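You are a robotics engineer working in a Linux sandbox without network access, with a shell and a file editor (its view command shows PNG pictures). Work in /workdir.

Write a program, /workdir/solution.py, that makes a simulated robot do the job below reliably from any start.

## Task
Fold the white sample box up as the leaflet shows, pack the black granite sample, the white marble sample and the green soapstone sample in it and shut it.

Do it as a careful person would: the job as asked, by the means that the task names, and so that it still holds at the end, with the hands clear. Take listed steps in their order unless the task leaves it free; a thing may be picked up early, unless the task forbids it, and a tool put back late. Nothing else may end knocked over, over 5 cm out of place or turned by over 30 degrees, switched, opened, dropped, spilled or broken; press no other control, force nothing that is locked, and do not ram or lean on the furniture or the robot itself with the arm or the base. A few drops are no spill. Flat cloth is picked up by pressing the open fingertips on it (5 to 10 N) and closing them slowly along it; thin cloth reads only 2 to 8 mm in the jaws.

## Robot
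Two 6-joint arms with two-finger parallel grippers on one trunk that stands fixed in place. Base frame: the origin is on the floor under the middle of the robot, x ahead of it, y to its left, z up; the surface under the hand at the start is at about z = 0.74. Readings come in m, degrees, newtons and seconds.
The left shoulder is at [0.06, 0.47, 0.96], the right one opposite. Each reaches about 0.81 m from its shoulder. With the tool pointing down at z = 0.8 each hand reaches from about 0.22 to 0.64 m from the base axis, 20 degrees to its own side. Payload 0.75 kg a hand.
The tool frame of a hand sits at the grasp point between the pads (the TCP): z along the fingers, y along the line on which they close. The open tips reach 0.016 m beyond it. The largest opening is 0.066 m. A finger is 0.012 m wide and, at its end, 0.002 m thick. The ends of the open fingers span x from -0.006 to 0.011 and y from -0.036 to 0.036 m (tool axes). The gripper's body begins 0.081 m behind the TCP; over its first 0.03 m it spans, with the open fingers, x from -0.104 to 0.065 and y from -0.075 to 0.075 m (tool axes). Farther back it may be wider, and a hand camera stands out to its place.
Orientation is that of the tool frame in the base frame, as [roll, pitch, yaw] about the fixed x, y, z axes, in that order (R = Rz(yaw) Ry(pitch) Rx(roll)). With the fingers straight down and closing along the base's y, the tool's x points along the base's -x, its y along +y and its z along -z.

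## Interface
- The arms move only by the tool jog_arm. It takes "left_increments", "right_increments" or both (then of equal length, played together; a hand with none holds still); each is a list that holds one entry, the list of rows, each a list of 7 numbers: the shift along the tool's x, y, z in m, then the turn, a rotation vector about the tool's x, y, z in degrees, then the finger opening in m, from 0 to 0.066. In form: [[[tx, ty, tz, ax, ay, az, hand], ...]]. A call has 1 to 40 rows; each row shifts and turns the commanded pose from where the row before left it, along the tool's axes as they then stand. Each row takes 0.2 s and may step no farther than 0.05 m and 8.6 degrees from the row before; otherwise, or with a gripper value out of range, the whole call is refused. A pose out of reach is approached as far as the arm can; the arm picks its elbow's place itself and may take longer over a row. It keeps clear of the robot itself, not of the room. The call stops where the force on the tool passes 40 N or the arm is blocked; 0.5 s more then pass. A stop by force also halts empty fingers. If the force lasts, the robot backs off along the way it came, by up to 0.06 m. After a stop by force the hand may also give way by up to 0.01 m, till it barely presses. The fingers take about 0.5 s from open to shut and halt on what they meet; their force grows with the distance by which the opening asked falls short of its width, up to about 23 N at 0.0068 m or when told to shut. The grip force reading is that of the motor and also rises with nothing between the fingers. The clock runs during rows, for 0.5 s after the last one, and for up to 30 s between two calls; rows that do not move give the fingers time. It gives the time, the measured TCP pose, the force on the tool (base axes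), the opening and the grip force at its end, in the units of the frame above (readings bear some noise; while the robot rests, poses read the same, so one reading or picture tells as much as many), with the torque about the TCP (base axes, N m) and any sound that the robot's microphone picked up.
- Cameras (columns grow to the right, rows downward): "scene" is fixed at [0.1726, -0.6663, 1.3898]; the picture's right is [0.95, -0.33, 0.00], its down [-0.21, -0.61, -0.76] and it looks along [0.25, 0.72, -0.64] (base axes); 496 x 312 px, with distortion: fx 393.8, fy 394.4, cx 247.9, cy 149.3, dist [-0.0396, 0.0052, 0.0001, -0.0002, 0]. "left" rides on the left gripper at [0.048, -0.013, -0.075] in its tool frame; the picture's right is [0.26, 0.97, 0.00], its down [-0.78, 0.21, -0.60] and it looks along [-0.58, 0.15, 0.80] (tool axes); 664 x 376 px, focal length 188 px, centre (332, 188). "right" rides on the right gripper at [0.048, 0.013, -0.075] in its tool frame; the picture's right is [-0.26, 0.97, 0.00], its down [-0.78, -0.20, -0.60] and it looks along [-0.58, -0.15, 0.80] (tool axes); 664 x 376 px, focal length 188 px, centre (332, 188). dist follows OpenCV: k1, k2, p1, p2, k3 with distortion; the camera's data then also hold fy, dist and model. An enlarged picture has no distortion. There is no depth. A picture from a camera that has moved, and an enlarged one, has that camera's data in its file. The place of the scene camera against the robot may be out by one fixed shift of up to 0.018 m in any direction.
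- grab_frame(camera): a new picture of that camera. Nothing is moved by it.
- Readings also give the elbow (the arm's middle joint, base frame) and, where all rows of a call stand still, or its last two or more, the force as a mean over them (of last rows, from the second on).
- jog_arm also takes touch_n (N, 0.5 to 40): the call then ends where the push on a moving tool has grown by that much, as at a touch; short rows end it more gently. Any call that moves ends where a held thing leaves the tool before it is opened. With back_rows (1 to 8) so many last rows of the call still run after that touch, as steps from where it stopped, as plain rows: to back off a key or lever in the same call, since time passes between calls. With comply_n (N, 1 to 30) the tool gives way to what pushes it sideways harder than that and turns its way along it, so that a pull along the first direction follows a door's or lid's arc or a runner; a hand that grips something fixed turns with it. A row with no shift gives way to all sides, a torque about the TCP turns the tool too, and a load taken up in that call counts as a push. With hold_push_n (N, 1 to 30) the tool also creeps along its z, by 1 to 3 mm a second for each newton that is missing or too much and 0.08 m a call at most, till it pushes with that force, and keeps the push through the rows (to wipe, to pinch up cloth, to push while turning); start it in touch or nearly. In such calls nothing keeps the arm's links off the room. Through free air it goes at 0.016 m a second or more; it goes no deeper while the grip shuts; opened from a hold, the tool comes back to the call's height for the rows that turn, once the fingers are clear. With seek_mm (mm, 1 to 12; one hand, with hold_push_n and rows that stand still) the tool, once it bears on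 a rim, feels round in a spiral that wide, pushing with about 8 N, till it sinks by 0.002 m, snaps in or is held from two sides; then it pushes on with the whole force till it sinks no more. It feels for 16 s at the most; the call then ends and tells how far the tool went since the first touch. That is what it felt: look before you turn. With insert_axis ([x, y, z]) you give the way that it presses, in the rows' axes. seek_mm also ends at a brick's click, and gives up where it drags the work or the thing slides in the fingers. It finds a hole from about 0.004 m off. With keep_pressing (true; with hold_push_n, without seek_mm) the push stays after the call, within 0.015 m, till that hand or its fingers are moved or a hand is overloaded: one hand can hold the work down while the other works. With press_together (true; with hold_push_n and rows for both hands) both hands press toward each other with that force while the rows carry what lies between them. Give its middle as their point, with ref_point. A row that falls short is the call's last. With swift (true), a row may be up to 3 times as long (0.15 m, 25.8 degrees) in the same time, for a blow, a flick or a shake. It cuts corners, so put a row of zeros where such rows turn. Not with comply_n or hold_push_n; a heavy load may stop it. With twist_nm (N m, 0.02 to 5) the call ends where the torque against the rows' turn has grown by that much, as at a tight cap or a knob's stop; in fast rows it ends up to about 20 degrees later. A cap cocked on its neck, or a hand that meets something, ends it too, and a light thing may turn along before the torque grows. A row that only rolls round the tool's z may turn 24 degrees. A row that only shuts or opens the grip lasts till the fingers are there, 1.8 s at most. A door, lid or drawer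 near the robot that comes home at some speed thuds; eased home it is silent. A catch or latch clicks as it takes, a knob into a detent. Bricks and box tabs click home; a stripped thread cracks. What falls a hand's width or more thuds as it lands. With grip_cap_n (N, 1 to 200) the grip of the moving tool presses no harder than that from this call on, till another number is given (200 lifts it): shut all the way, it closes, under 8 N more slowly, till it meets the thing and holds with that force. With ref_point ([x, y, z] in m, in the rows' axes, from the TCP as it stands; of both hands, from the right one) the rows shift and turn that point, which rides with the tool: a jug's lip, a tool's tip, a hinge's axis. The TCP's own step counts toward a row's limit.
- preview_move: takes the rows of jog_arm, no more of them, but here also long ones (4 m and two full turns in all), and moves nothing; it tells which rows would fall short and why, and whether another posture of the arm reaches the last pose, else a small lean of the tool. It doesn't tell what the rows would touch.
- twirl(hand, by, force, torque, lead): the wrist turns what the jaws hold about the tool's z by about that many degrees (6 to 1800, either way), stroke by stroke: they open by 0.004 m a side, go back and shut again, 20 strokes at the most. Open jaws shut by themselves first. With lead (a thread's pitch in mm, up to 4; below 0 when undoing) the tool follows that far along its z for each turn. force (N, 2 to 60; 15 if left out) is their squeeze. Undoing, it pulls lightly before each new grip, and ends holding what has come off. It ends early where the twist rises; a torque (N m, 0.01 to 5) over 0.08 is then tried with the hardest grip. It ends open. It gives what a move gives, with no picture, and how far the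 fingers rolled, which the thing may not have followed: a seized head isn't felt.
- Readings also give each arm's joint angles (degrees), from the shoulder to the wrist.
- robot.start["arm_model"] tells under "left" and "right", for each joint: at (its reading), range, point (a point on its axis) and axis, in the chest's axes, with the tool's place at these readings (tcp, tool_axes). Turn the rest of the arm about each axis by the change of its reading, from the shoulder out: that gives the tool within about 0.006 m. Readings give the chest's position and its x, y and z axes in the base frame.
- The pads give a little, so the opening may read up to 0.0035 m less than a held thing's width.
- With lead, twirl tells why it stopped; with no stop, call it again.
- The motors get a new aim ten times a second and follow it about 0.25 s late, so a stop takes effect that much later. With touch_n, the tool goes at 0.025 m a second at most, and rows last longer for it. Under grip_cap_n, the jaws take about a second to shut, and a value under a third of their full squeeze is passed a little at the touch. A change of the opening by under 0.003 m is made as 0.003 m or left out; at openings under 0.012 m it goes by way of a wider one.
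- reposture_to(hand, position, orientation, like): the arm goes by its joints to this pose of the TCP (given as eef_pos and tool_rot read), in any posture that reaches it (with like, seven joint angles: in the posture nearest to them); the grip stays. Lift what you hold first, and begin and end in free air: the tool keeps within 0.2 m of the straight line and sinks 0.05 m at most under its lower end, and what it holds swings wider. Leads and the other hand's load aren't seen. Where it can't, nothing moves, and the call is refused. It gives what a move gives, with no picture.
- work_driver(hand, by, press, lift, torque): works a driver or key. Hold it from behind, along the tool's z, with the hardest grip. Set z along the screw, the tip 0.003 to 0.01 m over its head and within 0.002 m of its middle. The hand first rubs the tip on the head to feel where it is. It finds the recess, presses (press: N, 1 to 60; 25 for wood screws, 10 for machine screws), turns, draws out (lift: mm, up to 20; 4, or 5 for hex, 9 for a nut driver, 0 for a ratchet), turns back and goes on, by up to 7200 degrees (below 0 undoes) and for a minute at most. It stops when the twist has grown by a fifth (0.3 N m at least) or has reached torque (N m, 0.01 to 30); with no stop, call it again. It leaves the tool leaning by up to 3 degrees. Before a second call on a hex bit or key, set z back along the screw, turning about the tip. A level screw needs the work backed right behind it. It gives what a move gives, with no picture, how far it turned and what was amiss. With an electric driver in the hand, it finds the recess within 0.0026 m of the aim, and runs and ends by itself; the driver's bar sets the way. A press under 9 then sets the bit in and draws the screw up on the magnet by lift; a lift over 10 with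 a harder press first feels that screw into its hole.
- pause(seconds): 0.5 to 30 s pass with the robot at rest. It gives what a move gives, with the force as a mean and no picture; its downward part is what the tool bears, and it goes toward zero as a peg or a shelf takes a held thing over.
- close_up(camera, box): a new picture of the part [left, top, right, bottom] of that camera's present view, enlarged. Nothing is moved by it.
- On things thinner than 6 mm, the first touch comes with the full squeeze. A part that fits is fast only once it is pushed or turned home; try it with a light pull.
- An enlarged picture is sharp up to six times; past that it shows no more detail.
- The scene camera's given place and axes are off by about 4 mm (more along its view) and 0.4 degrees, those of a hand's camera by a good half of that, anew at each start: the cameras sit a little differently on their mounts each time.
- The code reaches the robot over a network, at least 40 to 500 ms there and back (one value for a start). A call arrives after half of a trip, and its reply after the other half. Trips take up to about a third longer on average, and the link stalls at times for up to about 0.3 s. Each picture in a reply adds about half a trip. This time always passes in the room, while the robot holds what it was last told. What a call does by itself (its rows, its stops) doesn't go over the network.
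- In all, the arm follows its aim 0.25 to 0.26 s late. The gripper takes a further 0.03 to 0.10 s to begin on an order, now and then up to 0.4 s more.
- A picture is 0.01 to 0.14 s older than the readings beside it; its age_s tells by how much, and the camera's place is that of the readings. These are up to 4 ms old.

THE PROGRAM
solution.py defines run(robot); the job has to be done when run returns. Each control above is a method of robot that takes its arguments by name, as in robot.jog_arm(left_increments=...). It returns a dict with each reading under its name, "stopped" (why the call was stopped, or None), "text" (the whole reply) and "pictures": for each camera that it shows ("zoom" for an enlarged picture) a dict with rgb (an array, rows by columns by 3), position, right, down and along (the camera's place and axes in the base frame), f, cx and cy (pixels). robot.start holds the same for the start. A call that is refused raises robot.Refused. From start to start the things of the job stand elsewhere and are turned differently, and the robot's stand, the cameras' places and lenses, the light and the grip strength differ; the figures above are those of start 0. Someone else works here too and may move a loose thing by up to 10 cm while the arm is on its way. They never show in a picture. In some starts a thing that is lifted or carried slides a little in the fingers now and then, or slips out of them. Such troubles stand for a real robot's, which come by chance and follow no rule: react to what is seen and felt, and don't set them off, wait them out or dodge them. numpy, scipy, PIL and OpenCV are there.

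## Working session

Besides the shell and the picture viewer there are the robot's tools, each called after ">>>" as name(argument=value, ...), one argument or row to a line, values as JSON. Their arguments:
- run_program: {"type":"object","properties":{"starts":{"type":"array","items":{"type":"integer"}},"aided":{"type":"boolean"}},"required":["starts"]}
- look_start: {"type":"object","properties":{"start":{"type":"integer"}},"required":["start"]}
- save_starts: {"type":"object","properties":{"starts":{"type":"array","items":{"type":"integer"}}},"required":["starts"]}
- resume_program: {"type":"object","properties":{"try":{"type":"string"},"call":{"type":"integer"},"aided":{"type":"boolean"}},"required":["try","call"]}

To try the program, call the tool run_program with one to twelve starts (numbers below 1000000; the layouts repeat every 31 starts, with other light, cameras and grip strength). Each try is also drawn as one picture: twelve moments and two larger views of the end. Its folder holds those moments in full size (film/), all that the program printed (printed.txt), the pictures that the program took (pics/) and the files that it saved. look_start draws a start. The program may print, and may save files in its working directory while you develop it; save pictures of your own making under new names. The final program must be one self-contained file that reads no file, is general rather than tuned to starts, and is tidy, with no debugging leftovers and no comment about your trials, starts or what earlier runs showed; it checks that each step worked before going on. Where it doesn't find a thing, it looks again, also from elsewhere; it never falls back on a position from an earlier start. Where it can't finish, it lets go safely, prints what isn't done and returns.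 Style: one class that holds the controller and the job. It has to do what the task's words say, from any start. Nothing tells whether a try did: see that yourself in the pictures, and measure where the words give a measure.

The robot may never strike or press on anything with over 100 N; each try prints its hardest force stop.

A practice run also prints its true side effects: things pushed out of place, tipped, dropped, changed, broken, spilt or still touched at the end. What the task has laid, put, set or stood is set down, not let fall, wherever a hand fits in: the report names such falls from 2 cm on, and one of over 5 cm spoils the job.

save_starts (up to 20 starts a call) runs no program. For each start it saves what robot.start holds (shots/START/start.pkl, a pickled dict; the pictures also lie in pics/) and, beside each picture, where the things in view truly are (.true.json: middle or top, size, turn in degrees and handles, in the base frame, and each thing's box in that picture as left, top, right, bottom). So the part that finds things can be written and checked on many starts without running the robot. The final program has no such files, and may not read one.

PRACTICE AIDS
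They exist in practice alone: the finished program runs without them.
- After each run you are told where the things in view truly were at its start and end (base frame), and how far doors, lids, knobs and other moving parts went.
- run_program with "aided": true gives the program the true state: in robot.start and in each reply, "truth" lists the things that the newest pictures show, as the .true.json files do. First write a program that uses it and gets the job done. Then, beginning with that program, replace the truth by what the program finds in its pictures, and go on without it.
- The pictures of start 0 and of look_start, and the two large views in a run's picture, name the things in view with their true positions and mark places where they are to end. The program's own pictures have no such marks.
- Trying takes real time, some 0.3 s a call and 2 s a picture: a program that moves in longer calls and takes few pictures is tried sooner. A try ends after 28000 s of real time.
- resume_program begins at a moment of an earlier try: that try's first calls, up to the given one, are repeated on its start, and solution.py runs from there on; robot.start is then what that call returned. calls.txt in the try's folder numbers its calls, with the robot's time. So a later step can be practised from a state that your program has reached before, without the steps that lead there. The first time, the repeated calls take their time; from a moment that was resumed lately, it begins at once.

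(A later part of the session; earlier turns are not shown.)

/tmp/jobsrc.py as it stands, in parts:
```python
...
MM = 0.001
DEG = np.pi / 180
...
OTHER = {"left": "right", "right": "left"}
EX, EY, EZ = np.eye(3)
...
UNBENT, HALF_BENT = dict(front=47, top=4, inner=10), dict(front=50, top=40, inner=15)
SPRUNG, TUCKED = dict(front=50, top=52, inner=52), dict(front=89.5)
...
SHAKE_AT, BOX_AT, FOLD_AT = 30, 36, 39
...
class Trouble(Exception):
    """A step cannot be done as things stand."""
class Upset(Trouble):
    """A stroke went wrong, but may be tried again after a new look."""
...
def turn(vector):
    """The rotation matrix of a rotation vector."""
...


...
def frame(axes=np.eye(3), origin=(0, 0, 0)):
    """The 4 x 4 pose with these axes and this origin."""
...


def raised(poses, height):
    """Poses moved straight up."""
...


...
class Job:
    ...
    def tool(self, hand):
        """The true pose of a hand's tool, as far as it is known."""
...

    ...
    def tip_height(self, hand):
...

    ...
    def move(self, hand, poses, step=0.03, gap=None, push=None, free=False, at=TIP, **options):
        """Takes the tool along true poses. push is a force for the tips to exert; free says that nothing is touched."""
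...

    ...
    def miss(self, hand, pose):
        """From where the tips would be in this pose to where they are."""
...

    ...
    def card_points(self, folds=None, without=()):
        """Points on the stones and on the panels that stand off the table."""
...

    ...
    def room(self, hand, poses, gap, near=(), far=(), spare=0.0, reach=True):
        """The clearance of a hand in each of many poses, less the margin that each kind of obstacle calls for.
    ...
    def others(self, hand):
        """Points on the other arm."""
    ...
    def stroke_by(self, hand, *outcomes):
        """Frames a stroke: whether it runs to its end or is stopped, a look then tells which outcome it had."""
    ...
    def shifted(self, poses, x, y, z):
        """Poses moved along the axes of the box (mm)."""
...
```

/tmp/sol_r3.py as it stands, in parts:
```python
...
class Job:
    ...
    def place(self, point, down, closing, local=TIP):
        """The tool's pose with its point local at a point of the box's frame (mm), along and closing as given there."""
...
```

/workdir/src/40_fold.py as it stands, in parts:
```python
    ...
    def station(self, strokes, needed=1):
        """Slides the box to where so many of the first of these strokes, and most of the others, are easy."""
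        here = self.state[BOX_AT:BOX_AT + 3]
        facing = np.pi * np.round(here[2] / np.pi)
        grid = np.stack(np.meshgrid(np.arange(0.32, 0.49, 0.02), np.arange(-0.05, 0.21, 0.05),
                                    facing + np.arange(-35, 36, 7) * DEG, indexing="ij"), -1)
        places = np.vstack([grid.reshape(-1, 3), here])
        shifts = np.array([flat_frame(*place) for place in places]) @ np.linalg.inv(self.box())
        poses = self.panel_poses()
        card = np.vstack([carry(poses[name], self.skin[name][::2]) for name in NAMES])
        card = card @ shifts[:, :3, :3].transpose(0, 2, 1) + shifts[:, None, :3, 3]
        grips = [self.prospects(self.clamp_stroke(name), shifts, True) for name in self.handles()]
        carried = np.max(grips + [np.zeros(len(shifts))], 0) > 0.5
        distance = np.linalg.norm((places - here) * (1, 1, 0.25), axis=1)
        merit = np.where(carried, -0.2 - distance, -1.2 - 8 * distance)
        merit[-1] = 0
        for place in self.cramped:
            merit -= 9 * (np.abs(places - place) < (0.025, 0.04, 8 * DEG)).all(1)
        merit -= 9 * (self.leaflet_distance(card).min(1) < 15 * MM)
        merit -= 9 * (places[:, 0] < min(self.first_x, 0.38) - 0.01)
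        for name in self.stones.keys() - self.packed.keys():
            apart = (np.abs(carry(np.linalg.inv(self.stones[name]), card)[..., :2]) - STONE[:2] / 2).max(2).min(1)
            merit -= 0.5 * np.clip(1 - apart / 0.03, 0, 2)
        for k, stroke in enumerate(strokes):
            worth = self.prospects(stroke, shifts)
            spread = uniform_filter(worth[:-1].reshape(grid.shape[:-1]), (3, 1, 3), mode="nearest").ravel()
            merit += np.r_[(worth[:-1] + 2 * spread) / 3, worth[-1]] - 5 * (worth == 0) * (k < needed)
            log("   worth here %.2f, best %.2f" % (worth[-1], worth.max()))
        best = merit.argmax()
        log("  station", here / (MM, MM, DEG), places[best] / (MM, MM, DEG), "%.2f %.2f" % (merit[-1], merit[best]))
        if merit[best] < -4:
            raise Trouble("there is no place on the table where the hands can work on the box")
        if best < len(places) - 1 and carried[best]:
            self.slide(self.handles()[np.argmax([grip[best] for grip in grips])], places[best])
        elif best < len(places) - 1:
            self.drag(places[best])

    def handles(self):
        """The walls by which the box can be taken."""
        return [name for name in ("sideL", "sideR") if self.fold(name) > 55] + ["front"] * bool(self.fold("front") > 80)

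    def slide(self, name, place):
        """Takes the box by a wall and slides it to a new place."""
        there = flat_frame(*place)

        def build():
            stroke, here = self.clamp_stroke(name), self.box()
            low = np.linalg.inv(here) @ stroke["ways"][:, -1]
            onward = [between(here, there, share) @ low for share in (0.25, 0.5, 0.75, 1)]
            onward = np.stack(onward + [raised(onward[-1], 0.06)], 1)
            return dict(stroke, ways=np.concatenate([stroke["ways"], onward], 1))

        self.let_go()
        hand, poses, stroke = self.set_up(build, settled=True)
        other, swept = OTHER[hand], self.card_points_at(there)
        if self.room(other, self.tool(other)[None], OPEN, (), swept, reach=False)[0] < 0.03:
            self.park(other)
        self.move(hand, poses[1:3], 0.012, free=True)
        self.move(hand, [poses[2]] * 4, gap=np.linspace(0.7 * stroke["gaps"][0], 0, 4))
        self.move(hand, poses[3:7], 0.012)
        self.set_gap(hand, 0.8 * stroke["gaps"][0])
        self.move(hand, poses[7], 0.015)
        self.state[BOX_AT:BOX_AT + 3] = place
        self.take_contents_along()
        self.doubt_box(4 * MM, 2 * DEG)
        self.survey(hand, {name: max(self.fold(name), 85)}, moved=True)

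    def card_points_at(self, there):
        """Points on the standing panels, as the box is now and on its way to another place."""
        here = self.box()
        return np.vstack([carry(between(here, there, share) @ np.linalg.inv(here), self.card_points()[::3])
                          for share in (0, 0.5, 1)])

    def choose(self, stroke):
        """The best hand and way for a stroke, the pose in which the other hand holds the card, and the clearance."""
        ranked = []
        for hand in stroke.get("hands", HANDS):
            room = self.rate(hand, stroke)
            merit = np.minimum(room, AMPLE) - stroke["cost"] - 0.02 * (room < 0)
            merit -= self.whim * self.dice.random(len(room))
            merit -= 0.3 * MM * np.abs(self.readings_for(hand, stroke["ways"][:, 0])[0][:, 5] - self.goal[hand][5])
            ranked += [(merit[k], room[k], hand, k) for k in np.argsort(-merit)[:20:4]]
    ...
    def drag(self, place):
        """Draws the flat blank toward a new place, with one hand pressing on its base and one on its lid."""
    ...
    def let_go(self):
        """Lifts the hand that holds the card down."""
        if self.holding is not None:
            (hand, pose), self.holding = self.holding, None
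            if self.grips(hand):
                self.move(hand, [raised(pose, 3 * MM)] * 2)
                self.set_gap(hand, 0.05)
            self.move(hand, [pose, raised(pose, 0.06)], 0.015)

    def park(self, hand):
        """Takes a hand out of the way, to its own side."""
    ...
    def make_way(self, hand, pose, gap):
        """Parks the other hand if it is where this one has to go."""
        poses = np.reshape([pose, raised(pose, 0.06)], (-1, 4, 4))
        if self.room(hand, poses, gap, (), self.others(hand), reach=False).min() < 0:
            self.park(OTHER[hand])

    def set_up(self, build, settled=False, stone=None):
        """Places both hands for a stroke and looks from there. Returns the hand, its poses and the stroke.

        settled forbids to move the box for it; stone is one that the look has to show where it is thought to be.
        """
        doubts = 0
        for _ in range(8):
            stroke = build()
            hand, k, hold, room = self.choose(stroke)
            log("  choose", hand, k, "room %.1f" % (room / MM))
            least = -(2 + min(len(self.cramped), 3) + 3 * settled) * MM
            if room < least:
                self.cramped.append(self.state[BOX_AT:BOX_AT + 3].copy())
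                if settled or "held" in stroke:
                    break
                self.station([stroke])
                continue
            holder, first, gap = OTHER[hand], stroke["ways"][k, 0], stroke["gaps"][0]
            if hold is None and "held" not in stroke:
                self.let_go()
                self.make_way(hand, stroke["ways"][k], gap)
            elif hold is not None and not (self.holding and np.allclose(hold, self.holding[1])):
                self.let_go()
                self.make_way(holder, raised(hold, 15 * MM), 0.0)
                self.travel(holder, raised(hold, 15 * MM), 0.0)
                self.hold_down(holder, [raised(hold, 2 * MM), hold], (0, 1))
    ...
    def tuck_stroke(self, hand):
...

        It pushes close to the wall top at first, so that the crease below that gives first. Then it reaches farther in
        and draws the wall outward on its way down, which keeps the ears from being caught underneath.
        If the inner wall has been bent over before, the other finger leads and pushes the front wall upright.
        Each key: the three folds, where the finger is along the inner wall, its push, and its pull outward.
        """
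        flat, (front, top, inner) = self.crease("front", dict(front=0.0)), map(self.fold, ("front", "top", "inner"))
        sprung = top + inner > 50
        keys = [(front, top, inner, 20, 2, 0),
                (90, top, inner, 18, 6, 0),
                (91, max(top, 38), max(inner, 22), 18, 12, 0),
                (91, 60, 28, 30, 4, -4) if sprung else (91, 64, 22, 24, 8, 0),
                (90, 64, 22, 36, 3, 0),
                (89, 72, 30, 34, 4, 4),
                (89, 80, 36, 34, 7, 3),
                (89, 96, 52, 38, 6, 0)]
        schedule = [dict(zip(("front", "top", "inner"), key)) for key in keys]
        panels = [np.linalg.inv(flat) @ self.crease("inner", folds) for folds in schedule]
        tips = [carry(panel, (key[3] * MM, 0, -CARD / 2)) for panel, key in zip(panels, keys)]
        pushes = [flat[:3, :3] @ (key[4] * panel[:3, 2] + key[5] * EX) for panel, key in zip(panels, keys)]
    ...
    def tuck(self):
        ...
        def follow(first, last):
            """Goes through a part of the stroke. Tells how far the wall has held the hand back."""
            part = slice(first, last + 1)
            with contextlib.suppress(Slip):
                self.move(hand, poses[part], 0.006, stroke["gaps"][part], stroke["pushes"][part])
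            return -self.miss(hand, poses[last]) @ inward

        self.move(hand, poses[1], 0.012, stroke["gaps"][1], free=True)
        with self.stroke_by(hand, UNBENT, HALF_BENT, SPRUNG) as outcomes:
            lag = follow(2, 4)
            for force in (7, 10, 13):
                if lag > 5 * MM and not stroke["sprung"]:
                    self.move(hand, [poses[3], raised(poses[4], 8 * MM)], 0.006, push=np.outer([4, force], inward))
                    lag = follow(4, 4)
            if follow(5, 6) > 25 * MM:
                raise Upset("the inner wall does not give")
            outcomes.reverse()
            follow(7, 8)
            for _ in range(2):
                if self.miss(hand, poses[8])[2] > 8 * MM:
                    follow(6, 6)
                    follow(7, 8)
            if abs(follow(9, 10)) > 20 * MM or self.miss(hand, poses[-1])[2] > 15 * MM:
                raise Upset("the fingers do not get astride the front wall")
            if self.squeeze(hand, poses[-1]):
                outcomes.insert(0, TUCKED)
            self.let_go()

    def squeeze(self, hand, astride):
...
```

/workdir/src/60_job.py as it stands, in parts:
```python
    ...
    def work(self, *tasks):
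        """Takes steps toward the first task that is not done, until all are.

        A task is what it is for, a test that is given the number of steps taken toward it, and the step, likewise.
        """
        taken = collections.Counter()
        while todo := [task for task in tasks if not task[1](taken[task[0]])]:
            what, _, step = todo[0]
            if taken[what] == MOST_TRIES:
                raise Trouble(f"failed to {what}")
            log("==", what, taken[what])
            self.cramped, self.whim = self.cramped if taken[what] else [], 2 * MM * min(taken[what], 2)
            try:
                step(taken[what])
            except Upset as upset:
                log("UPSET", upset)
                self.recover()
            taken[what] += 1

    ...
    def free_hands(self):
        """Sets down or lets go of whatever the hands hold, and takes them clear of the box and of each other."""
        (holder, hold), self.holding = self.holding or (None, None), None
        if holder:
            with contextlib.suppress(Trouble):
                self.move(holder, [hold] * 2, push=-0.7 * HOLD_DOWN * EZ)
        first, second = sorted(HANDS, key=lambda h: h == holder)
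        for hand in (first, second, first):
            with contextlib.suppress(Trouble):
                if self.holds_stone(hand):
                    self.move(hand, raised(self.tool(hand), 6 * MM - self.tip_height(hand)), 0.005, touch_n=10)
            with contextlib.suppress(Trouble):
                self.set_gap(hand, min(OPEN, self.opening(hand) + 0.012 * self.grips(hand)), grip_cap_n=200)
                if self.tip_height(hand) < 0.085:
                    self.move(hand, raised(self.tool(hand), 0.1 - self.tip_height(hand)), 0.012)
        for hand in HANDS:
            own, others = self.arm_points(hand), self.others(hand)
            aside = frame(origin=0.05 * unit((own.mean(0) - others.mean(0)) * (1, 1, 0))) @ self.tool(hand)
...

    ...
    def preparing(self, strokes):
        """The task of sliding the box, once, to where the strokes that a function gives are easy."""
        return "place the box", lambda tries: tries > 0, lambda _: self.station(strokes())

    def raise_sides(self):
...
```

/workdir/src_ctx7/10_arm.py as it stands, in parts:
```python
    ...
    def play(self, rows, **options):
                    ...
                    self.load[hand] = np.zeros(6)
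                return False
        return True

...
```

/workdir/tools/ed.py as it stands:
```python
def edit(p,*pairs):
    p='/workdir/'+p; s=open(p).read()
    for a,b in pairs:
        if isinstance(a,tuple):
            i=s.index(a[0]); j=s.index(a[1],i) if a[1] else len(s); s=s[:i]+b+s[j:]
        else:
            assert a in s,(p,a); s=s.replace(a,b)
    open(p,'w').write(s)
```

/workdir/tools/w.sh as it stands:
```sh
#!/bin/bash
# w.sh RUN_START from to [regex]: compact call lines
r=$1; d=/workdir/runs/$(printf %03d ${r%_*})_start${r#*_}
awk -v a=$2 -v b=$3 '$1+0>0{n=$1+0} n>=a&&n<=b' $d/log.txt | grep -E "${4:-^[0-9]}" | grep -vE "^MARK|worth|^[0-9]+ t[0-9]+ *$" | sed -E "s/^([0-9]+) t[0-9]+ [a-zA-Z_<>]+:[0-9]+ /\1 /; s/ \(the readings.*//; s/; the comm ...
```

```bash
cd /workdir; python3 - <<'E'
import sys; sys.path.insert(0,'tools')
from ed import edit
edit('src/40_fold.py',
('''        """Slides the box to where so many of the first of these strokes, and most of the others, are easy."""
''','''        """Slides the box to where so many of the first of these strokes, and most of the others, are easy.

        Tells whether there is such a place.
        """
'''),
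('''        for place in self.cramped:
            merit -= 9 * (np.abs(places - place) < (0.025, 0.04, 8 * DEG)).all(1)
''','''        merit -= 9 * self.shunned(places)
'''),
('''            raise Trouble("there is no place on the table where the hands can work on the box")
''','''            return False
'''),
('''            self.drag(places[best])

''','''            self.drag(places[best])
        return True

    def shunned(self, places):
        """Whether places of the box lie close to one at which the present task has not gone well."""
        apart = np.abs(places[..., None, :] - np.reshape(self.cramped, (-1, 3)))
        return (apart < (0.025, 0.04, 8 * DEG)).all(-1).any(-1)

'''),
(('''        other, swept = OTHER[hand], self.card_points_at(there)''','''        self.move(hand, poses[1:3], 0.012, free=True)'''),
'''        self.park(OTHER[hand])
'''),
(('''    def card_points_at(self, there):''','''    def choose(self, stroke):'''),''),
('''            self.move(hand, [pose, raised(pose, 0.06)], 0.015)

''','''            self.move(hand, [pose, self.way_up(hand, pose, 0.06)], 0.015)

    def way_up(self, hand, pose, height):
        """A pose so much higher than another: right above it, or aside if the other arm is in the way."""
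        shifts = np.array([EZ] + [EZ + 0.7 * turn(EZ * angle * DEG) @ EX for angle in range(0, 360, 45)]) * height
        legs = np.array([frame(origin=share * shift) @ pose for shift in shifts for share in (0.4, 0.7, 1)])
        apart = self.room(hand, legs, self.gap[hand], (), self.others(hand), reach=False).reshape(-1, 3).min(1)
        free = self.room(hand, legs, self.gap[hand], self.card_points()).reshape(-1, 3).min(1)
        merit = np.minimum(apart, 15 * MM) - 2 * MM * (shifts[:, :2] != 0).any(1) - (free < min(free[0], 2 * MM))
        return legs[3 * merit.argmax() + 2]

'''),
('''        doubts = 0
        for _ in range(8):
''','''        doubts = 0
        if not settled and self.shunned(self.state[BOX_AT:BOX_AT + 3]) and "held" not in build():
            self.station([build()])
        for _ in range(8):
'''),
('''                if settled or "held" in stroke:
                    break
                self.station([stroke])
                continue
''','''                if settled or "held" in stroke or not self.station([stroke]):
                    break
                continue
'''),
('''        keys = [(front, top, inner, 20, 2, 0),
                (90, top, inner, 18, 6, 0),
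                (91, max(top, 38), max(inner, 22), 18, 12, 0),
''','''        keys = [(front, top, inner, 22, 2, 0),
                (90, top, inner, 21, 6, 0),
                (91, max(top, 38), max(inner, 22), 20, 12, 0),
'''),
(('''            """Goes through a part of the stroke. Tells how far''','''            if abs(follow(9, 10))'''),
'''            """Goes through a part of the stroke. Tells how far the wall has held the hand back."""
            part = slice(first, last + 1)
            with contextlib.suppress(Slip):
                self.move(hand, poses[part], 0.006, stroke["gaps"][part], stroke["pushes"][part])
            held_back = -self.miss(hand, poses[last]) @ inward
            if held_back > 28 * MM and last < 9:
                self.move(hand, poses[3:0:-1], 0.008, stroke["gaps"][3:0:-1])
                raise Upset("the inner wall does not give")
            return held_back

        self.move(hand, poses[1], 0.012, stroke["gaps"][1], free=True)
        with self.stroke_by(hand, UNBENT, HALF_BENT, SPRUNG) as outcomes:
            lag = follow(2, 4)
            for force, lift in ((7, 4), (9, 8), (11, 12)):
                if lag > 5 * MM and not stroke["sprung"]:
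                    self.move(hand, [self.shifted(poses[3], 0, -14, z) for z in (-8, -8, lift, lift)], 0.006)
                    self.move(hand, [raised(poses[3], lift * MM), raised(poses[4], (lift + 5) * MM)], 0.004,
                              push=np.outer([4, force], inward))
                    lag = follow(4, 4)
            follow(5, 6)
            outcomes.reverse()
            follow(7, 8)
            for _ in range(2):
                if self.miss(hand, poses[8])[2] > 8 * MM:
                    follow(6, 6)
                    follow(7, 8)
'''))
edit('src/60_job.py',
('''            self.cramped, self.whim = self.cramped if taken[what] else [], 2 * MM * min(taken[what], 2)
''','''            self.cramped, self.whim = self.cramped if taken[what] else [], 2 * MM * min(taken[what], 2)
            if taken[what] == 3 and not self.packed:
                self.cramped.append(self.state[BOX_AT:BOX_AT + 3].copy())
'''),
('''        A task is what it is for, a test that is given the number of steps taken toward it, and the step, likewise.
''','''        A task is what it is for, a test that is given the number of steps taken toward it, and the step, likewise.
        Repeated steps are made in other ways, and in the end with the empty box at another place.
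'''),
('''                    self.move(hand, raised(self.tool(hand), 0.1 - self.tip_height(hand)), 0.012)
''','''                    self.move(hand, self.way_up(hand, self.tool(hand), 0.1 - self.tip_height(hand)), 0.012)
'''),
('''        """The task of sliding the box, once, to where the strokes that a function gives are easy."""
        return "place the box", lambda tries: tries > 0, lambda _: self.station(strokes())
''','''        """The task of sliding the box to where the strokes that a function gives are easy."""
        ended = []
        return "place the box", lambda tries: ended or tries > 1, lambda _: ended.append(self.station(strokes()))
'''))
E
for d in runs/056_* runs/057_* runs/06[12]_*; do awk -v r=$(basename $d | sed 's/_start/_/') '/ follow [LR]/{split($9,a,","); printf "%s ", a[2]; f=1} /look_over/&&f{f=0; printf "| "} END{print r}' $d/log.txt; done | cut -c1-120 | paste - - | column -t -s$'\t' | cut -c1-200; sed -n '/def click/,/def crease_lid/p' src/60_job.py >/dev/null; sed -n '/def press_tabs/,$p' src/40_fold.py
```

```text
    def press_tabs(self, x):
        """Presses on the front wall, harder and harder, until both its tabs have clicked into their slots."""
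        hand, poses, _ = self.set_up(lambda: self.press_stroke(x))
        with self.stroke_by(hand, TUCKED, SPRUNG):
            for force in (8, 16, 24, 30):
                if self.clicks < 2:
                    self.move(hand, [poses[1]] * 2, 0.005, push=-force * EZ)
            self.move(hand, [poses[1]] * 25, push=np.outer(np.linspace(0.5, 6, 25).clip(0, 1), -HOLD_DOWN * EZ))
            self.move(hand, poses[::-1], 0.01)

    # ---------------------------------------------------------------- the ears

    def touch(self, name, folds, point, axes):
        """Poses in which the shut fingers touch a panel's outer face with their tips by a point of its crease's frame.

        Also returns where on the panel they touch, in that frame.
        """
        rim = np.array([(4.5 + sx * np.interp(back, *np.array(FINGER).T[[0, 1]]),
                         sy * np.interp(back, *np.array(FINGER).T[[0, 2]]), 16 - back)
                        for back in range(0, 57, 2) for sx in (1, -1) for sy in (1, -1)]) * MM
        panel = self.crease(name, folds)
        poses = self.poses_at(carry(panel, np.insert(point, 2, -CARD / 2, -1)), axes)
        rim = rim @ axes.transpose(0, 2, 1) + poses[:, None, :3, 3]
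        local = carry(np.linalg.inv(self.panel_poses(folds)[name]), rim)
        depth = np.where(self.outside_by(name, local[..., :2]) < 0, local[..., 2], -1)
        poses[:, :3, 3] -= depth.max(1).clip(0)[:, None] * panel[:3, 2]
        return poses, carry(np.linalg.inv(panel), rim[np.arange(len(rim)), depth.argmax(1)])

    def poke_stroke(self, name, schedule, points, axes):
        """A stroke in which the shut fingers push a panel through a schedule of folds."""
        ways = [self.touch(name, folds, point, axes)[0] for folds, point in zip(schedule, points)]
        pushes = [self.crease(name, folds)[:3, 2] for folds in schedule]
        first, last = ways[0].copy(), ways[-1].copy()
        first[:, :3, 3] -= 6 * MM * pushes[0]
        last[:, :3, 3] -= 14 * MM * pushes[-1]
        ways = np.stack([raised(first, 0.04), first, *ways, last, raised(last, 0.05)], 1)
        return dict(ways=ways, gaps=[0.0] * ways.shape[1], pushes=pushes, touched=(name,),
                    folds=schedule[:1] * 2 + schedule + schedule[-1:] * 2)

    def ear_stroke(self, name):
        """The tips push an ear round, at first low down and far out, where that tips its side the least."""
        end, wall, side = (1 if name[-1] == "R" else -1), (1 if name.startswith("back") else -1), "side" + name[-1]
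        rest, axes, held = self.fold(side), self.attitudes(60, 12), self.fold("top") > 60
        first = min(self.fold(name), -42) if self.fold(name) < 0 else self.fold(name) - 8
        angles = self.sweep(first, OVERBEND["held ear" if held else KIND[name]], 24)
        yielding = (rest,) * 4 if held else (86, 84, rest, rest - 8)
        schedule = [{name: first}] + [{name: angle, side: np.interp(angle, (0, 45, 90, 150), yielding)}
                                      for angle in angles]
        points = [(np.interp(angle, (45, 90), (44, 38)) - 3 * wall, end * wall * np.interp(angle, (30, 75), (11, 5)))
                  for angle in np.r_[first, angles]]
        stroke = self.poke_stroke(name, schedule, np.array(points) * MM, axes)
        contact = self.touch(name, {name: 15, side: 86}, np.array(points[0]) * MM, axes)[1]
        tipping = (23.5 * MM - end * wall * contact[:, 1]) / contact[:, 0]
        stroke["pushes"] = stroke["pushes"] * np.interp(np.r_[first, angles], (140, 178), (1, 5))[:, None]
        return dict(stroke, cost=20 * MM * tipping.clip(0.3) + 6 * MM * (1 + axes[:, 2, 2]),
                    holds=[(end * x, wall * y) for x in (0, -35) for y in (-30, 0)])

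    def poke(self, name):
        """Folds an ear in, well past the angle at which it is to rest."""
        hand, poses, stroke = self.set_up(lambda: self.ear_stroke(name))
        side = "side" + name[-1]
        with self.stroke_by(hand, {side: max(self.fold(side) - 8, 62), name: 92 if self.fold("top") > 60 else 82}):
            self.move(hand, poses[1], 0.012, free=True)
            self.sweep_through(hand, poses[2:-2], stroke["pushes"], 0.008)
            self.move(hand, poses[-2:], 0.012)bash: column: command not found
```

```bash
cd /workdir; for d in runs/056_* runs/057_* runs/06[12]_*; do awk -v r=$(basename $d | sed 's/_start/_/') '/ follow [LR]/{split($9,a,","); printf "%s ", a[2]; f=1} /look_over/&&f{f=0; printf "| "} END{print r}' $d/log.txt; done | cut -c1-120 | tr '\n' ';'; grep -n "def frame_of\|tools/fake" -r tools/b.py; sed -n 1,60p tools/fake.py
```

```text
1 -4 -7 2 | 056_11;-3 -10 -12 2 056_12;-0 -8 -10 1 | 056_13;-0 -7 -10 3 | 056_16;2 -5 -8 2 | 056_17;1 -5 -9 1 | 056_18;-0 -8 -9 2 | 056_5;4 -5 -6 3 | 056_6;1 -5 -8 3 | 1 -1 -21 -12 | 057_12;1 -8 -8 2 | 057_17;-9 -19 -11 4 | 057_19;-9 -32 -35 -34 -40 -40 | 6 -4 -30 -21 | 5 -3 -32 -24 | 4 -3 -30 -15 | -18 -34 -35 | 057_21;-0 -9 -10 2 | 057_22;-2 -7 -10 1 | 057_23;-3 -10 -10 3 | 057_25;1 -5 -6 3 | 057_27;7 -5 -7 4 | 057_28;3 -7 -9 2 | 3 -5 -6 -4 | 4 -4 -5 -3 | 1 -6 -8 -6 | 1 -5 -8 -6 | 1 -5 -6 -6 | 057_30;3 -6 -9 2 | 061_62;-0 -16 -12 4 | 061_63;3 -6 -10 2 | 061_64;-3 -11 -11 1 | 061_65;0 -4 -8 -1 | 061_66;1 -3 -6 1 | 061_71;061_77;5 -5 -8 2 | 061_86;2 -6 -8 1 | 061_88;0 -5 -8 2 | 061_91;6 -5 -6 4 | 062_100;-1 -4 -6 1 | 062_101;-6 6 -8 -9 2 | 062_103;-15 -11 -7 -1 -23 -58 -24 -60 -58 | 062_107;062_113;-8 5 -13 -12 2 | 062_114;1 -8 -11 0 | 062_123;-14 -0 -17 -12 6 | 062_63;-0 -9 -11 1 | 062_77;-3 -9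 -11 2 | 062_96;"""A kinematic stand-in for dry runs: finds crashes and reach errors without the simulator."""
import sys,pickle,json,runpy,numpy as np
from scipy.spatial.transform import Rotation as R
class Fake:
    Refused=RuntimeError;packing=False;gripcard=False;wall=False
    def __init__(s,n):
        s.start=pickle.load(open(f'/workdir/shots/{n}/start.pkl','rb'));T={}
        for c in ['scene','left','right']:
            for t in json.load(open(f'/workdir/shots/{n}/pics/000_{c}.true.json'))['things']: T[t['name']]=t
        s.start['truth']=list(T.values());s.r=dict(s.start);s.r['text']=''
    def jog_arm(s,**k):
        s.r=dict(s.r)
        for h in ('left','right'):
            if h+'_increments' in k:
                p=np.array(s.r[h+'_eef_pos']);q=R.from_euler('xyz',s.r[h+'_tool_rot'],degrees=True)
                for w in k[h+'_increments'][0]:
                    p=p+q.apply(w[:3]);q=q*R.from_rotvec(w[3:6],degrees=True);st=w[6]==.03 and s.packing;s.r[h+'_finger_gap']=.0497 if st else max(w[6],.003*(s.gripcard),.0085*s.wall);s.r[h+'_grip_force']=10*(st or s.gripcard and w[6]<.06);s.r[h+'_wrist_force']=[0,0,25]
                s.r[h+'_eef_pos']=list(p);s.r[h+'_tool_rot']=list(q.as_euler('xyz',degrees=True));n=len(k[h+'_increments'][0])
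        s.r['t']+=.7+.2*n
        return s.r
    def pause(s,**k): return s.r
    def grab_frame(s,camera):
        p=dict(s.start['pictures'][camera]);p['rgb']=p['rgb']*0+128
        return dict(text='',pictures={camera:p},stopped=None)
    def close_up(s,camera,box): return dict(text='',pictures={'zoom':s.grab_frame(camera)['pictures'][camera]},stopped=None)
if __name__=='__main__':
    import os,time;n=int(sys.argv[1]);os.makedirs(f'/tmp/f{n}',exist_ok=True);os.chdir(f'/tmp/f{n}');G=runpy.run_path('/workdir/solution.py');globals().update({k:v for k,v in G.items() if k[0]!='_' and k!='run'})
    L=pickle.load(open('/workdir/tools/leaflets.pkl','rb'))[n];F=Fake(n);T={t['name']:t for t in F.start['truth']}
    class Dry(Dev):
        def errors(s): return np.zeros(3),{}
        def take(s,h): s.robot.n+=1; s.views.append({}); return dict(hand=h)
        def confirm(s,*a,**k): s.take_contents_along(); return []
        def search_box(s,v,outcomes=({},),places=None):
            b=T['white sample box']
            return (s.state[BOX_AT:BOX_AT+3].copy() if s.leaflet is not None else np.r_[b['centre'][:2],b['yaw']%360*DEG]),outcomes[0]
        def search_leaflet(s,v): return L
        def search_stone(s,v,name,*a):
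            t=T.get(STONES[name]) or dict(centre=(.45,-.35 if name=='green' else .45,.749),yaw=0)
            return s.stones.get(name,frame(turn(EZ*(t['yaw']+90)*DEG),t['centre']))
        def pack(s,n): F.packing=True; super().pack(n); F.packing=False
        def pinch(s,n): F.gripcard=True; super().pinch(n); F.gripcard=False
        def tuck(s): F.wall=s.fold("top")>30 or n%2==1; super().tuck(); F.wall=False
        def press_tabs(s,x): super().press_tabs(x); s.clicks=2
        def dump(s): pickle.dump(s.marks,open('marks.pkl','wb'))
    if len(sys.argv)>2:
        import zlib;job=Dry(F);job.__dict__.update(pickle.loads(zlib.decompress(pickle.load(open('marks.pkl','rb'))[sys.argv[2]][1])));job.robot.job=job;G['Dev'].__init__.__globals__['log']=print;exec(open(sys.argv[3]).read());sys.exit()
    t=time.time();G['run'](F,Dry);o=open('log.txt').read().split('\n')
    rooms=[float(l.split('room ')[1].split()[0]) for l in o if 'choose' in l]
    print(n,'cpu %.0f'%(time.time()-t),'t %.0f'%F.r['t'],'moves',sum(l.startswith('  station') and l.split(']')[0].split('[')[1].split()!=l.split(']')[1].split('[')[1].split() for l in o),'drags',sum('drag:' in l for l in o),'tight',[r for r in rooms if r<2])
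```

```bash
cd /workdir; python3 tools/wrap.py >/dev/null 2>&1; python3 tools/b.py; (python3 tools/fake.py 3 2>&1 | tail -2 & python3 tools/fake.py 8 2>&1 | tail -2 & wait); cat tools/b.py; grep MARK runs/062_start107/log.txt | tr '\n' ' '; grep MARK runs/062_start113/log.txt | tr '\n' ' '
```

```text
The box is folded, packed and shut.
3 cpu 48 t 1019 moves 5 drags 4 tight [-2.2, 1.9, 0.7, 0.9, 1.5]
The box is folded, packed and shut.
8 cpu 60 t 1035 moves 6 drags 0 tight [1.8, 0.5, -3.9, 0.2, -5.0]
"""b.py [fix] [last=N] [RUN_START:mark ...]: builds solution.py with logging, optionally resuming at marks."""
import sys,glob,pickle,base64,py_compile
src="".join(open(f).read() for f in sorted(glob.glob('/workdir/src/*.py')))
res=[]; last=([int(x[5:]) for x in sys.argv if x.startswith('last=')]+[9])[0]
for a in [x for x in sys.argv[1:] if ':' in x]:
    a,m=a.split(':'); r,_,st=a.partition('_'); d=glob.glob(f'/workdir/runs/{int(r):03d}_start{st or "*"}')[0]
    n,b=pickle.load(open(d+'/log.pkl','rb'))['marks'][m]
    res.append((n,base64.b64encode(b).decode())); print('resume',d,'call',n)
open('/workdir/solution.py','w').write(src+open('/workdir/tools/dev.py').read()+f"\nFIX = {'fix' in sys.argv}\nLAST = {last}\nRESUME = {res!r}\n")
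py_compile.compile('/workdir/solution.py',doraise=True)
MARK 16 MARK 47 MARK 57 MARK 93 MARK 105 MARK 129 MARK 146 MARK 161 MARK 171 MARK 187 MARK 211 MARK 239 MARK 266 MARK 16 MARK 44 MARK 60 MARK 74 MARK 87 MARK 104 MARK 120 MARK 136 
```

```bash
cd /workdir; python3 tools/b.py last=4 62_107:266 62_113:60
```

```text
resume /workdir/runs/062_start107 call 266
resume /workdir/runs/062_start113 call 60
```

>>> resume_program(
  try="062_start107",
  call=266,
  aided=true,
)

```text
start 107: the program ran to its end; ended at 902 s after 61 calls; force stops 1, the hardest at 40 N; side effects: none; picture: runs/063_start107/film.png
truly, at the start (base frame, m): white sample box middle [0.42, 0.112, 0.741], turned 155.0 degrees; black granite sample middle [0.318, 0.325, 0.749], turned -14.0 degrees; white sample box inside top [0.42, 0.111, 0.743], turned 155.0 degrees; white marble sample middle [0.629, 0.296, 0.749], turned 39.0 degrees; green soapstone sample middle [0.403, -0.268, 0.749], turned 126.0 degrees; white sample box lid middle [0.342, -0.054, 0.741], turned to -0.0 degrees (shut 90.0, open 0.0); white sample box back wall middle [0.38, 0.027, 0.741], turned to -0.0 degrees (shut 90.0, open 0.0); white sample box lid flap middle [0.306, -0.13, 0.741], turned to 0.0 degrees (shut 90.0, open 0.0); white sample box right lid wing middle [0.229, -0.003, 0.741], turned to 0.0 degrees (shut 90.0, open 0.0); white sample box left lid wing middle [0.453, -0.109, 0.741], turned to 0.0 degrees (shut 90.0, open 0.0); white sample box right back ear middle [0.259, 0.085, 0.741], turned to 0.0 degrees (shut 90.0, open 0.0); white sample box right front ear middle [0.34, 0.257, 0.741], turned to -0.0 degrees (shut 90.0, open 0.0); white sample box left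 back ear middle [0.501, -0.03, 0.741], turned to 0.0 degrees (shut 90.0, open 0.0); white sample box right side middle [0.299, 0.169, 0.741], turned to 0.0 degrees (shut 90.0, open 0.0); white sample box wall top middle [0.472, 0.221, 0.741], turned to -0.0 degrees (shut 90.0, open 0.0); white sample box inner wall middle [0.482, 0.244, 0.741], turned to 0.0 degrees (shut 90.0, open 0.0)
truly, at the end (base frame, m): white sample box middle [0.427, 0.099, 0.742], turned 144.0 degrees; black granite sample middle [0.318, 0.325, 0.749], turned -14.0 degrees; white sample box inside top [0.426, 0.097, 0.743], turned 144.0 degrees; white marble sample middle [0.629, 0.296, 0.749], turned 39.0 degrees; green soapstone sample middle [0.403, -0.268, 0.749], turned 126.0 degrees; white sample box right side middle [0.336, 0.165, 0.764], turned to 89.2 degrees (shut 90.0, open 0.0); white sample box wall top middle [0.467, 0.154, 0.787], turned to 89.9 degrees (shut 90.0, open 0.0); white sample box front wall middle [0.469, 0.157, 0.764], turned to 89.4 degrees (shut 90.0, open 0.0); white sample box inner wall middle [0.465, 0.151, 0.764], turned to 89.2 degrees (shut 90.0, open 0.0); white sample box lid flap middle [0.268, -0.117, 0.742], turned to 0.0 degrees (shut 90.0, open 0.0); white sample box left lid wing middle [0.417, -0.125, 0.742], turned to 0.1 degrees (shut 90.0, open 0.0); white sample box right back ear middle [0.313, 0.091, 0.764], turned to 78.0 degrees (shut 90.0, open 0.0); white sample box lid middle [0.318, -0.049, 0.742], turned to 0.0 degrees (shut 90.0, open 0.0); white sample box back wall middle [0.371, 0.023, 0.742], turned to -0.0 degrees (shut 90.0, open 0.0); white sample box left back ear middle [0.453, -0.012, 0.764], turned to 77.7 degrees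 (shut 90.0, open 0.0); white sample box right lid wing middle [0.217, 0.022, 0.742], turned to 0.3 degrees (shut 90.0, open 0.0)
truly, parts that move: white sample box lid turns from 90 (shut) to 0 (open) degrees: -0 at the start, -0.4 to 0.3 on the way, 0 at the end; white sample box back wall turns from 90 (shut) to 0 (open) degrees: -0 at the start, -0.6 to 1.6 on the way, -0 at the end; white sample box lid flap turns from 90 (shut) to 0 (open) degrees: 0 at the start, 0 to 0 on the way, 0 at the end; white sample box right lid wing turns from 90 (shut) to 0 (open) degrees: 0 at the start, 0 to 0.3 on the way, 0.3 at the end; white sample box left lid wing turns from 90 (shut) to 0 (open) degrees: 0 at the start, 0 to 0.1 on the way, 0.1 at the end; white sample box right back ear turns from 90 (shut) to 0 (open) degrees: 0 at the start, -59.4 to 150.6 on the way, 78 at the end; white sample box right front ear turns from 90 (shut) to 0 (open) degrees: -0 at the start, -59.4 to 171.7 on the way, 89.6 at the end; white sample box left back ear turns from 90 (shut) to 0 (open) degrees: 0 at the start, -78 to 150.5 on the way, 77.7 at the end
The box is folded, packed and shut.
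```

>>> resume_program(
  try="062_start113",
  call=60,
  aided=true,
)

```text
start 113: the program ran to its end; ended at 724 s after 215 calls; force stops 1, the hardest at 40 N; side effects: none; picture: runs/064_start113/film.png
truly, at the start (base frame, m): white sample box middle [0.396, 0.148, 0.741], turned 177.0 degrees; black granite sample middle [0.333, 0.367, 0.749], turned -150.0 degrees; white sample box inside top [0.395, 0.146, 0.743], turned 177.0 degrees; white marble sample middle [0.608, 0.276, 0.749], turned 126.0 degrees; green soapstone sample middle [0.339, -0.402, 0.749], turned -141.0 degrees; white sample box inner wall middle [0.402, 0.293, 0.741], turned to 0.0 degrees (shut 90.0, open 0.0); white sample box wall top middle [0.401, 0.268, 0.741], turned to -0.0 degrees (shut 90.0, open 0.0); white sample box front wall middle [0.4, 0.242, 0.741], turned to -0.0 degrees (shut 90.0, open 0.0); white sample box left front ear middle [0.534, 0.238, 0.741], turned to -0.0 degrees (shut 90.0, open 0.0); white sample box right front ear middle [0.266, 0.251, 0.741], turned to -0.0 degrees (shut 90.0, open 0.0); white sample box right lid wing middle [0.263, -0.032, 0.741], turned to 0.0 degrees (shut 90.0, open 0.0); white sample box left side middle [0.53, 0.141, 0.741], turned to 0.0 degrees (shut 90.0, open 0.0); white sample box right back ear middle [0.257, 0.06, 0.741], turned to 0.0 degrees (shut 90.0, open 0.0); white sample box lid middle [0.387, -0.035, 0.741], turned to -0.0 degrees (shut 90.0, open 0.0); white sample box right side middle [0.262, 0.154, 0.741], turned to 0.0 degrees (shut 90.0, open 0.0); white sample box back wall middle [0.391, 0.054, 0.741], turned to -0.0 degrees (shut 90.0, open 0.0)
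truly, at the end (base frame, m): white sample box middle [0.428, 0.053, 0.742], turned 173.0 degrees; black granite sample middle [0.333, 0.367, 0.749], turned -150.0 degrees; white sample box inside top [0.427, 0.051, 0.743], turned 173.0 degrees; green soapstone sample middle [0.339, -0.402, 0.749], turned -141.0 degrees; white sample box lid flap middle [0.393, -0.213, 0.742], turned to 0.0 degrees (shut 90.0, open 0.0); white sample box wall top middle [0.436, 0.121, 0.787], turned to 89.6 degrees (shut 90.0, open 0.0); white sample box front wall middle [0.437, 0.124, 0.764], turned to 89.3 degrees (shut 90.0, open 0.0); white sample box inner wall middle [0.436, 0.117, 0.765], turned to 89.5 degrees (shut 90.0, open 0.0); white sample box lid middle [0.404, -0.129, 0.742], turned to 0.1 degrees (shut 90.0, open 0.0); white sample box right lid wing middle [0.281, -0.115, 0.742], turned to 0.1 degrees (shut 90.0, open 0.0); white sample box right side middle [0.317, 0.067, 0.764], turned to 89.2 degrees (shut 90.0, open 0.0); white sample box left lid wing middle [0.526, -0.148, 0.742], turned to 0.2 degrees (shut 90.0, open 0.0); white sample box back wall middle [0.415, -0.04, 0.742], turned to -0.1 degrees (shut 90.0, open 0.0); white sample box right back ear middle [0.332, -0.008, 0.764], turned to 79.2 degrees (shut 90.0, open 0.0); white sample box left back ear middle [0.503, -0.031, 0.763], turned to 78.9 degrees (shut 90.0, open 0.0); white sample box left side middle [0.537, 0.039, 0.764], turned to 91.5 degrees (shut 90.0, open 0.0)
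truly, parts that move: white sample box inner wall turns from 90 (shut) to 0 (open) degrees: 0 at the start, 0 to 103.4 on the way, 89.5 at the end; white sample box wall top turns from 90 (shut) to 0 (open) degrees: -0 at the start, -0 to 97 on the way, 89.6 at the end; white sample box front wall turns from 90 (shut) to 0 (open) degrees: -0 at the start, -0.1 to 94.3 on the way, 89.3 at the end; white sample box left front ear turns from 90 (shut) to 0 (open) degrees: -0 at the start, -77.2 to 159 on the way, 89.6 at the end; white sample box right front ear turns from 90 (shut) to 0 (open) degrees: -0 at the start, -40.9 to 164.4 on the way, 89.6 at the end; white sample box right lid wing turns from 90 (shut) to 0 (open) degrees: 0 at the start, 0 to 0.1 on the way, 0.1 at the end; white sample box left side turns from 90 (shut) to 0 (open) degrees: 0 at the start, 0 to 160.4 on the way, 91.5 at the end; white sample box right back ear turns from 90 (shut) to 0 (open) degrees: 0 at the start, -40.9 to 154.1 on the way, 79.2 at the end
The box is folded, packed and shut.
```

```bash
cd /workdir; W=150 bash tools/w.sh 63_107 292 312; bash tools/sum.sh 64_113 | cut -c1-200
```

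```text
292 hold_down R tip 111,-1,6 miss -1,3,-1 F -2,7,13 g1.9 box 427,101,145 
293 travel L tip -20,-159,81 miss 0,2,-4 F -4,0,4 g43.7 box 427,100,144 
294 set_up left 
295 tuck L tip -21,-161,50 miss -1,1,0 F -2,-0,4 g43.7 
296 follow L tip -18,-77,54 miss 2,-4,-1 F -2,-8,12 g43.1 front=91.1 top=15.6 inner=27.2 feR=100.3 sideL=88.1 feL=100.3 box 424,97,143 
297 follow L tip -18,-75,50 miss 2,-20,5 F -6,-7,8 g50.2 top=32.4 inner=29.3 feR=107.9 feL=107.4 box 423,96,142 
298 follow L tip -18,-72,35 miss 2,-15,7 F 3,0,18 g45.9 front=87.9 top=97.1 inner=28.5 sideR=89.9 feR=89.7 sideL=90.0 feL=89.5 
299 follow L tip -21,-60,11 miss -1,7,4 F 8,3,7 g36.0 inner=61.3 box 424,96,142 
300 nudge L tip -21,-58,12 miss -1,9,4 F 7,1,-0 g28.5 inner=60.2 box 426,98,143 
301 nudge L tip -21,-58,11 miss -1,9,5 F 4,2,8 g22.6 top=92.3 inner=67.8 box 426,98,144 
302 nudge L tip -21,-60,12 miss -1,7,6 F 6,1,10 g16.7 front=90.3 top=74.4 inner=93.5 
303 nudge L tip -22,-63,12 miss -2,4,6 F 14,-1,5 g8.4 top=71.5 inner=108.7 sideR=88.8 box 426,97,143 
304 nudge L tip -23,-63,11 miss -3,4,8 F -0,1,15 g8.7 top=72.5 inner=107.7 
305 nudge L tip -23,-63,10 miss -3,4,7 F 5,1,20 g8.7 top=77.8 inner=102.6 
306 nudge L tip -23,-63,10 miss -3,4,6 F -0,2,26 g8.7 top=79.8 inner=100.7 !! heard: click, click
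307 nudge L tip -23,-64,10 miss -3,4,6 F 16,-1,15 g8.7 
308 squeeze L tip -19,-49,6 miss 1,-1,1 F 10,-2,1 g64.2 inner=99.2 box 425,96,143 
309 squeeze L tip -18,-50,89 miss 2,-2,-5 F 1,0,-5 g64.2 
310 let_go R tip 111,-1,7 miss -0,3,-3 F 1,-3,1 g1.9 box 426,99,144 
311 set_gap R tip 111,-2,8 miss -0,1,-2 F 1,-5,-2 g49.6 box 426,100,144 
312 let_go R tip 89,33,64 miss 1,2,-4 F 4,-16,-5 g49.6 box 426,99,144 
 == place the box 0;
 station [380.3 138.5 169.8] [380. 100. 145.] -4.65 1.58
72 t189 sideR 0;
96 hook L tip 71,-20,21 miss 3,0,10 F 3,-0,3 g20.4 sideR=149.3 front earR=-40.9 back earR=-40.9 box 390,97,146 !! left force at 40 N
106 t270 == place the box 0; 107 t272 front earR 0; 122 t328 front earL 0; 138 t380 back earL 0; 153 t415 back earR 0;
 station [385.4 97.5 146.7] [420. 50. 173.] -8.49 0.26
178 t483 inner 0; 198 t541 inner 1; 226 t607 == tuck the inner wall down 0;
255 nudge L tip -22,-69,10 miss -2,-1,4 F 7,-5,20 g8.9 top=79.6 inner=100.9 !! heard: click, click
264 t693 == click the tabs home 0;
 seen 157/161 v25 [-3.5 4.2 0.2] {top: -8, inner: 8}
END {front: 89.3, top: 89.6, inner: 89.5, back: -0.1, lid: 0.1, flap: 0.0, sideR: 89.2, front earR: 89.6, back earR: 79.2, wingR: 0.1, front earL: 89.6, wingL: 0.2} cpu 3
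```

```bash
cd /workdir; python3 tools/b.py
```

```text
(no output)
```

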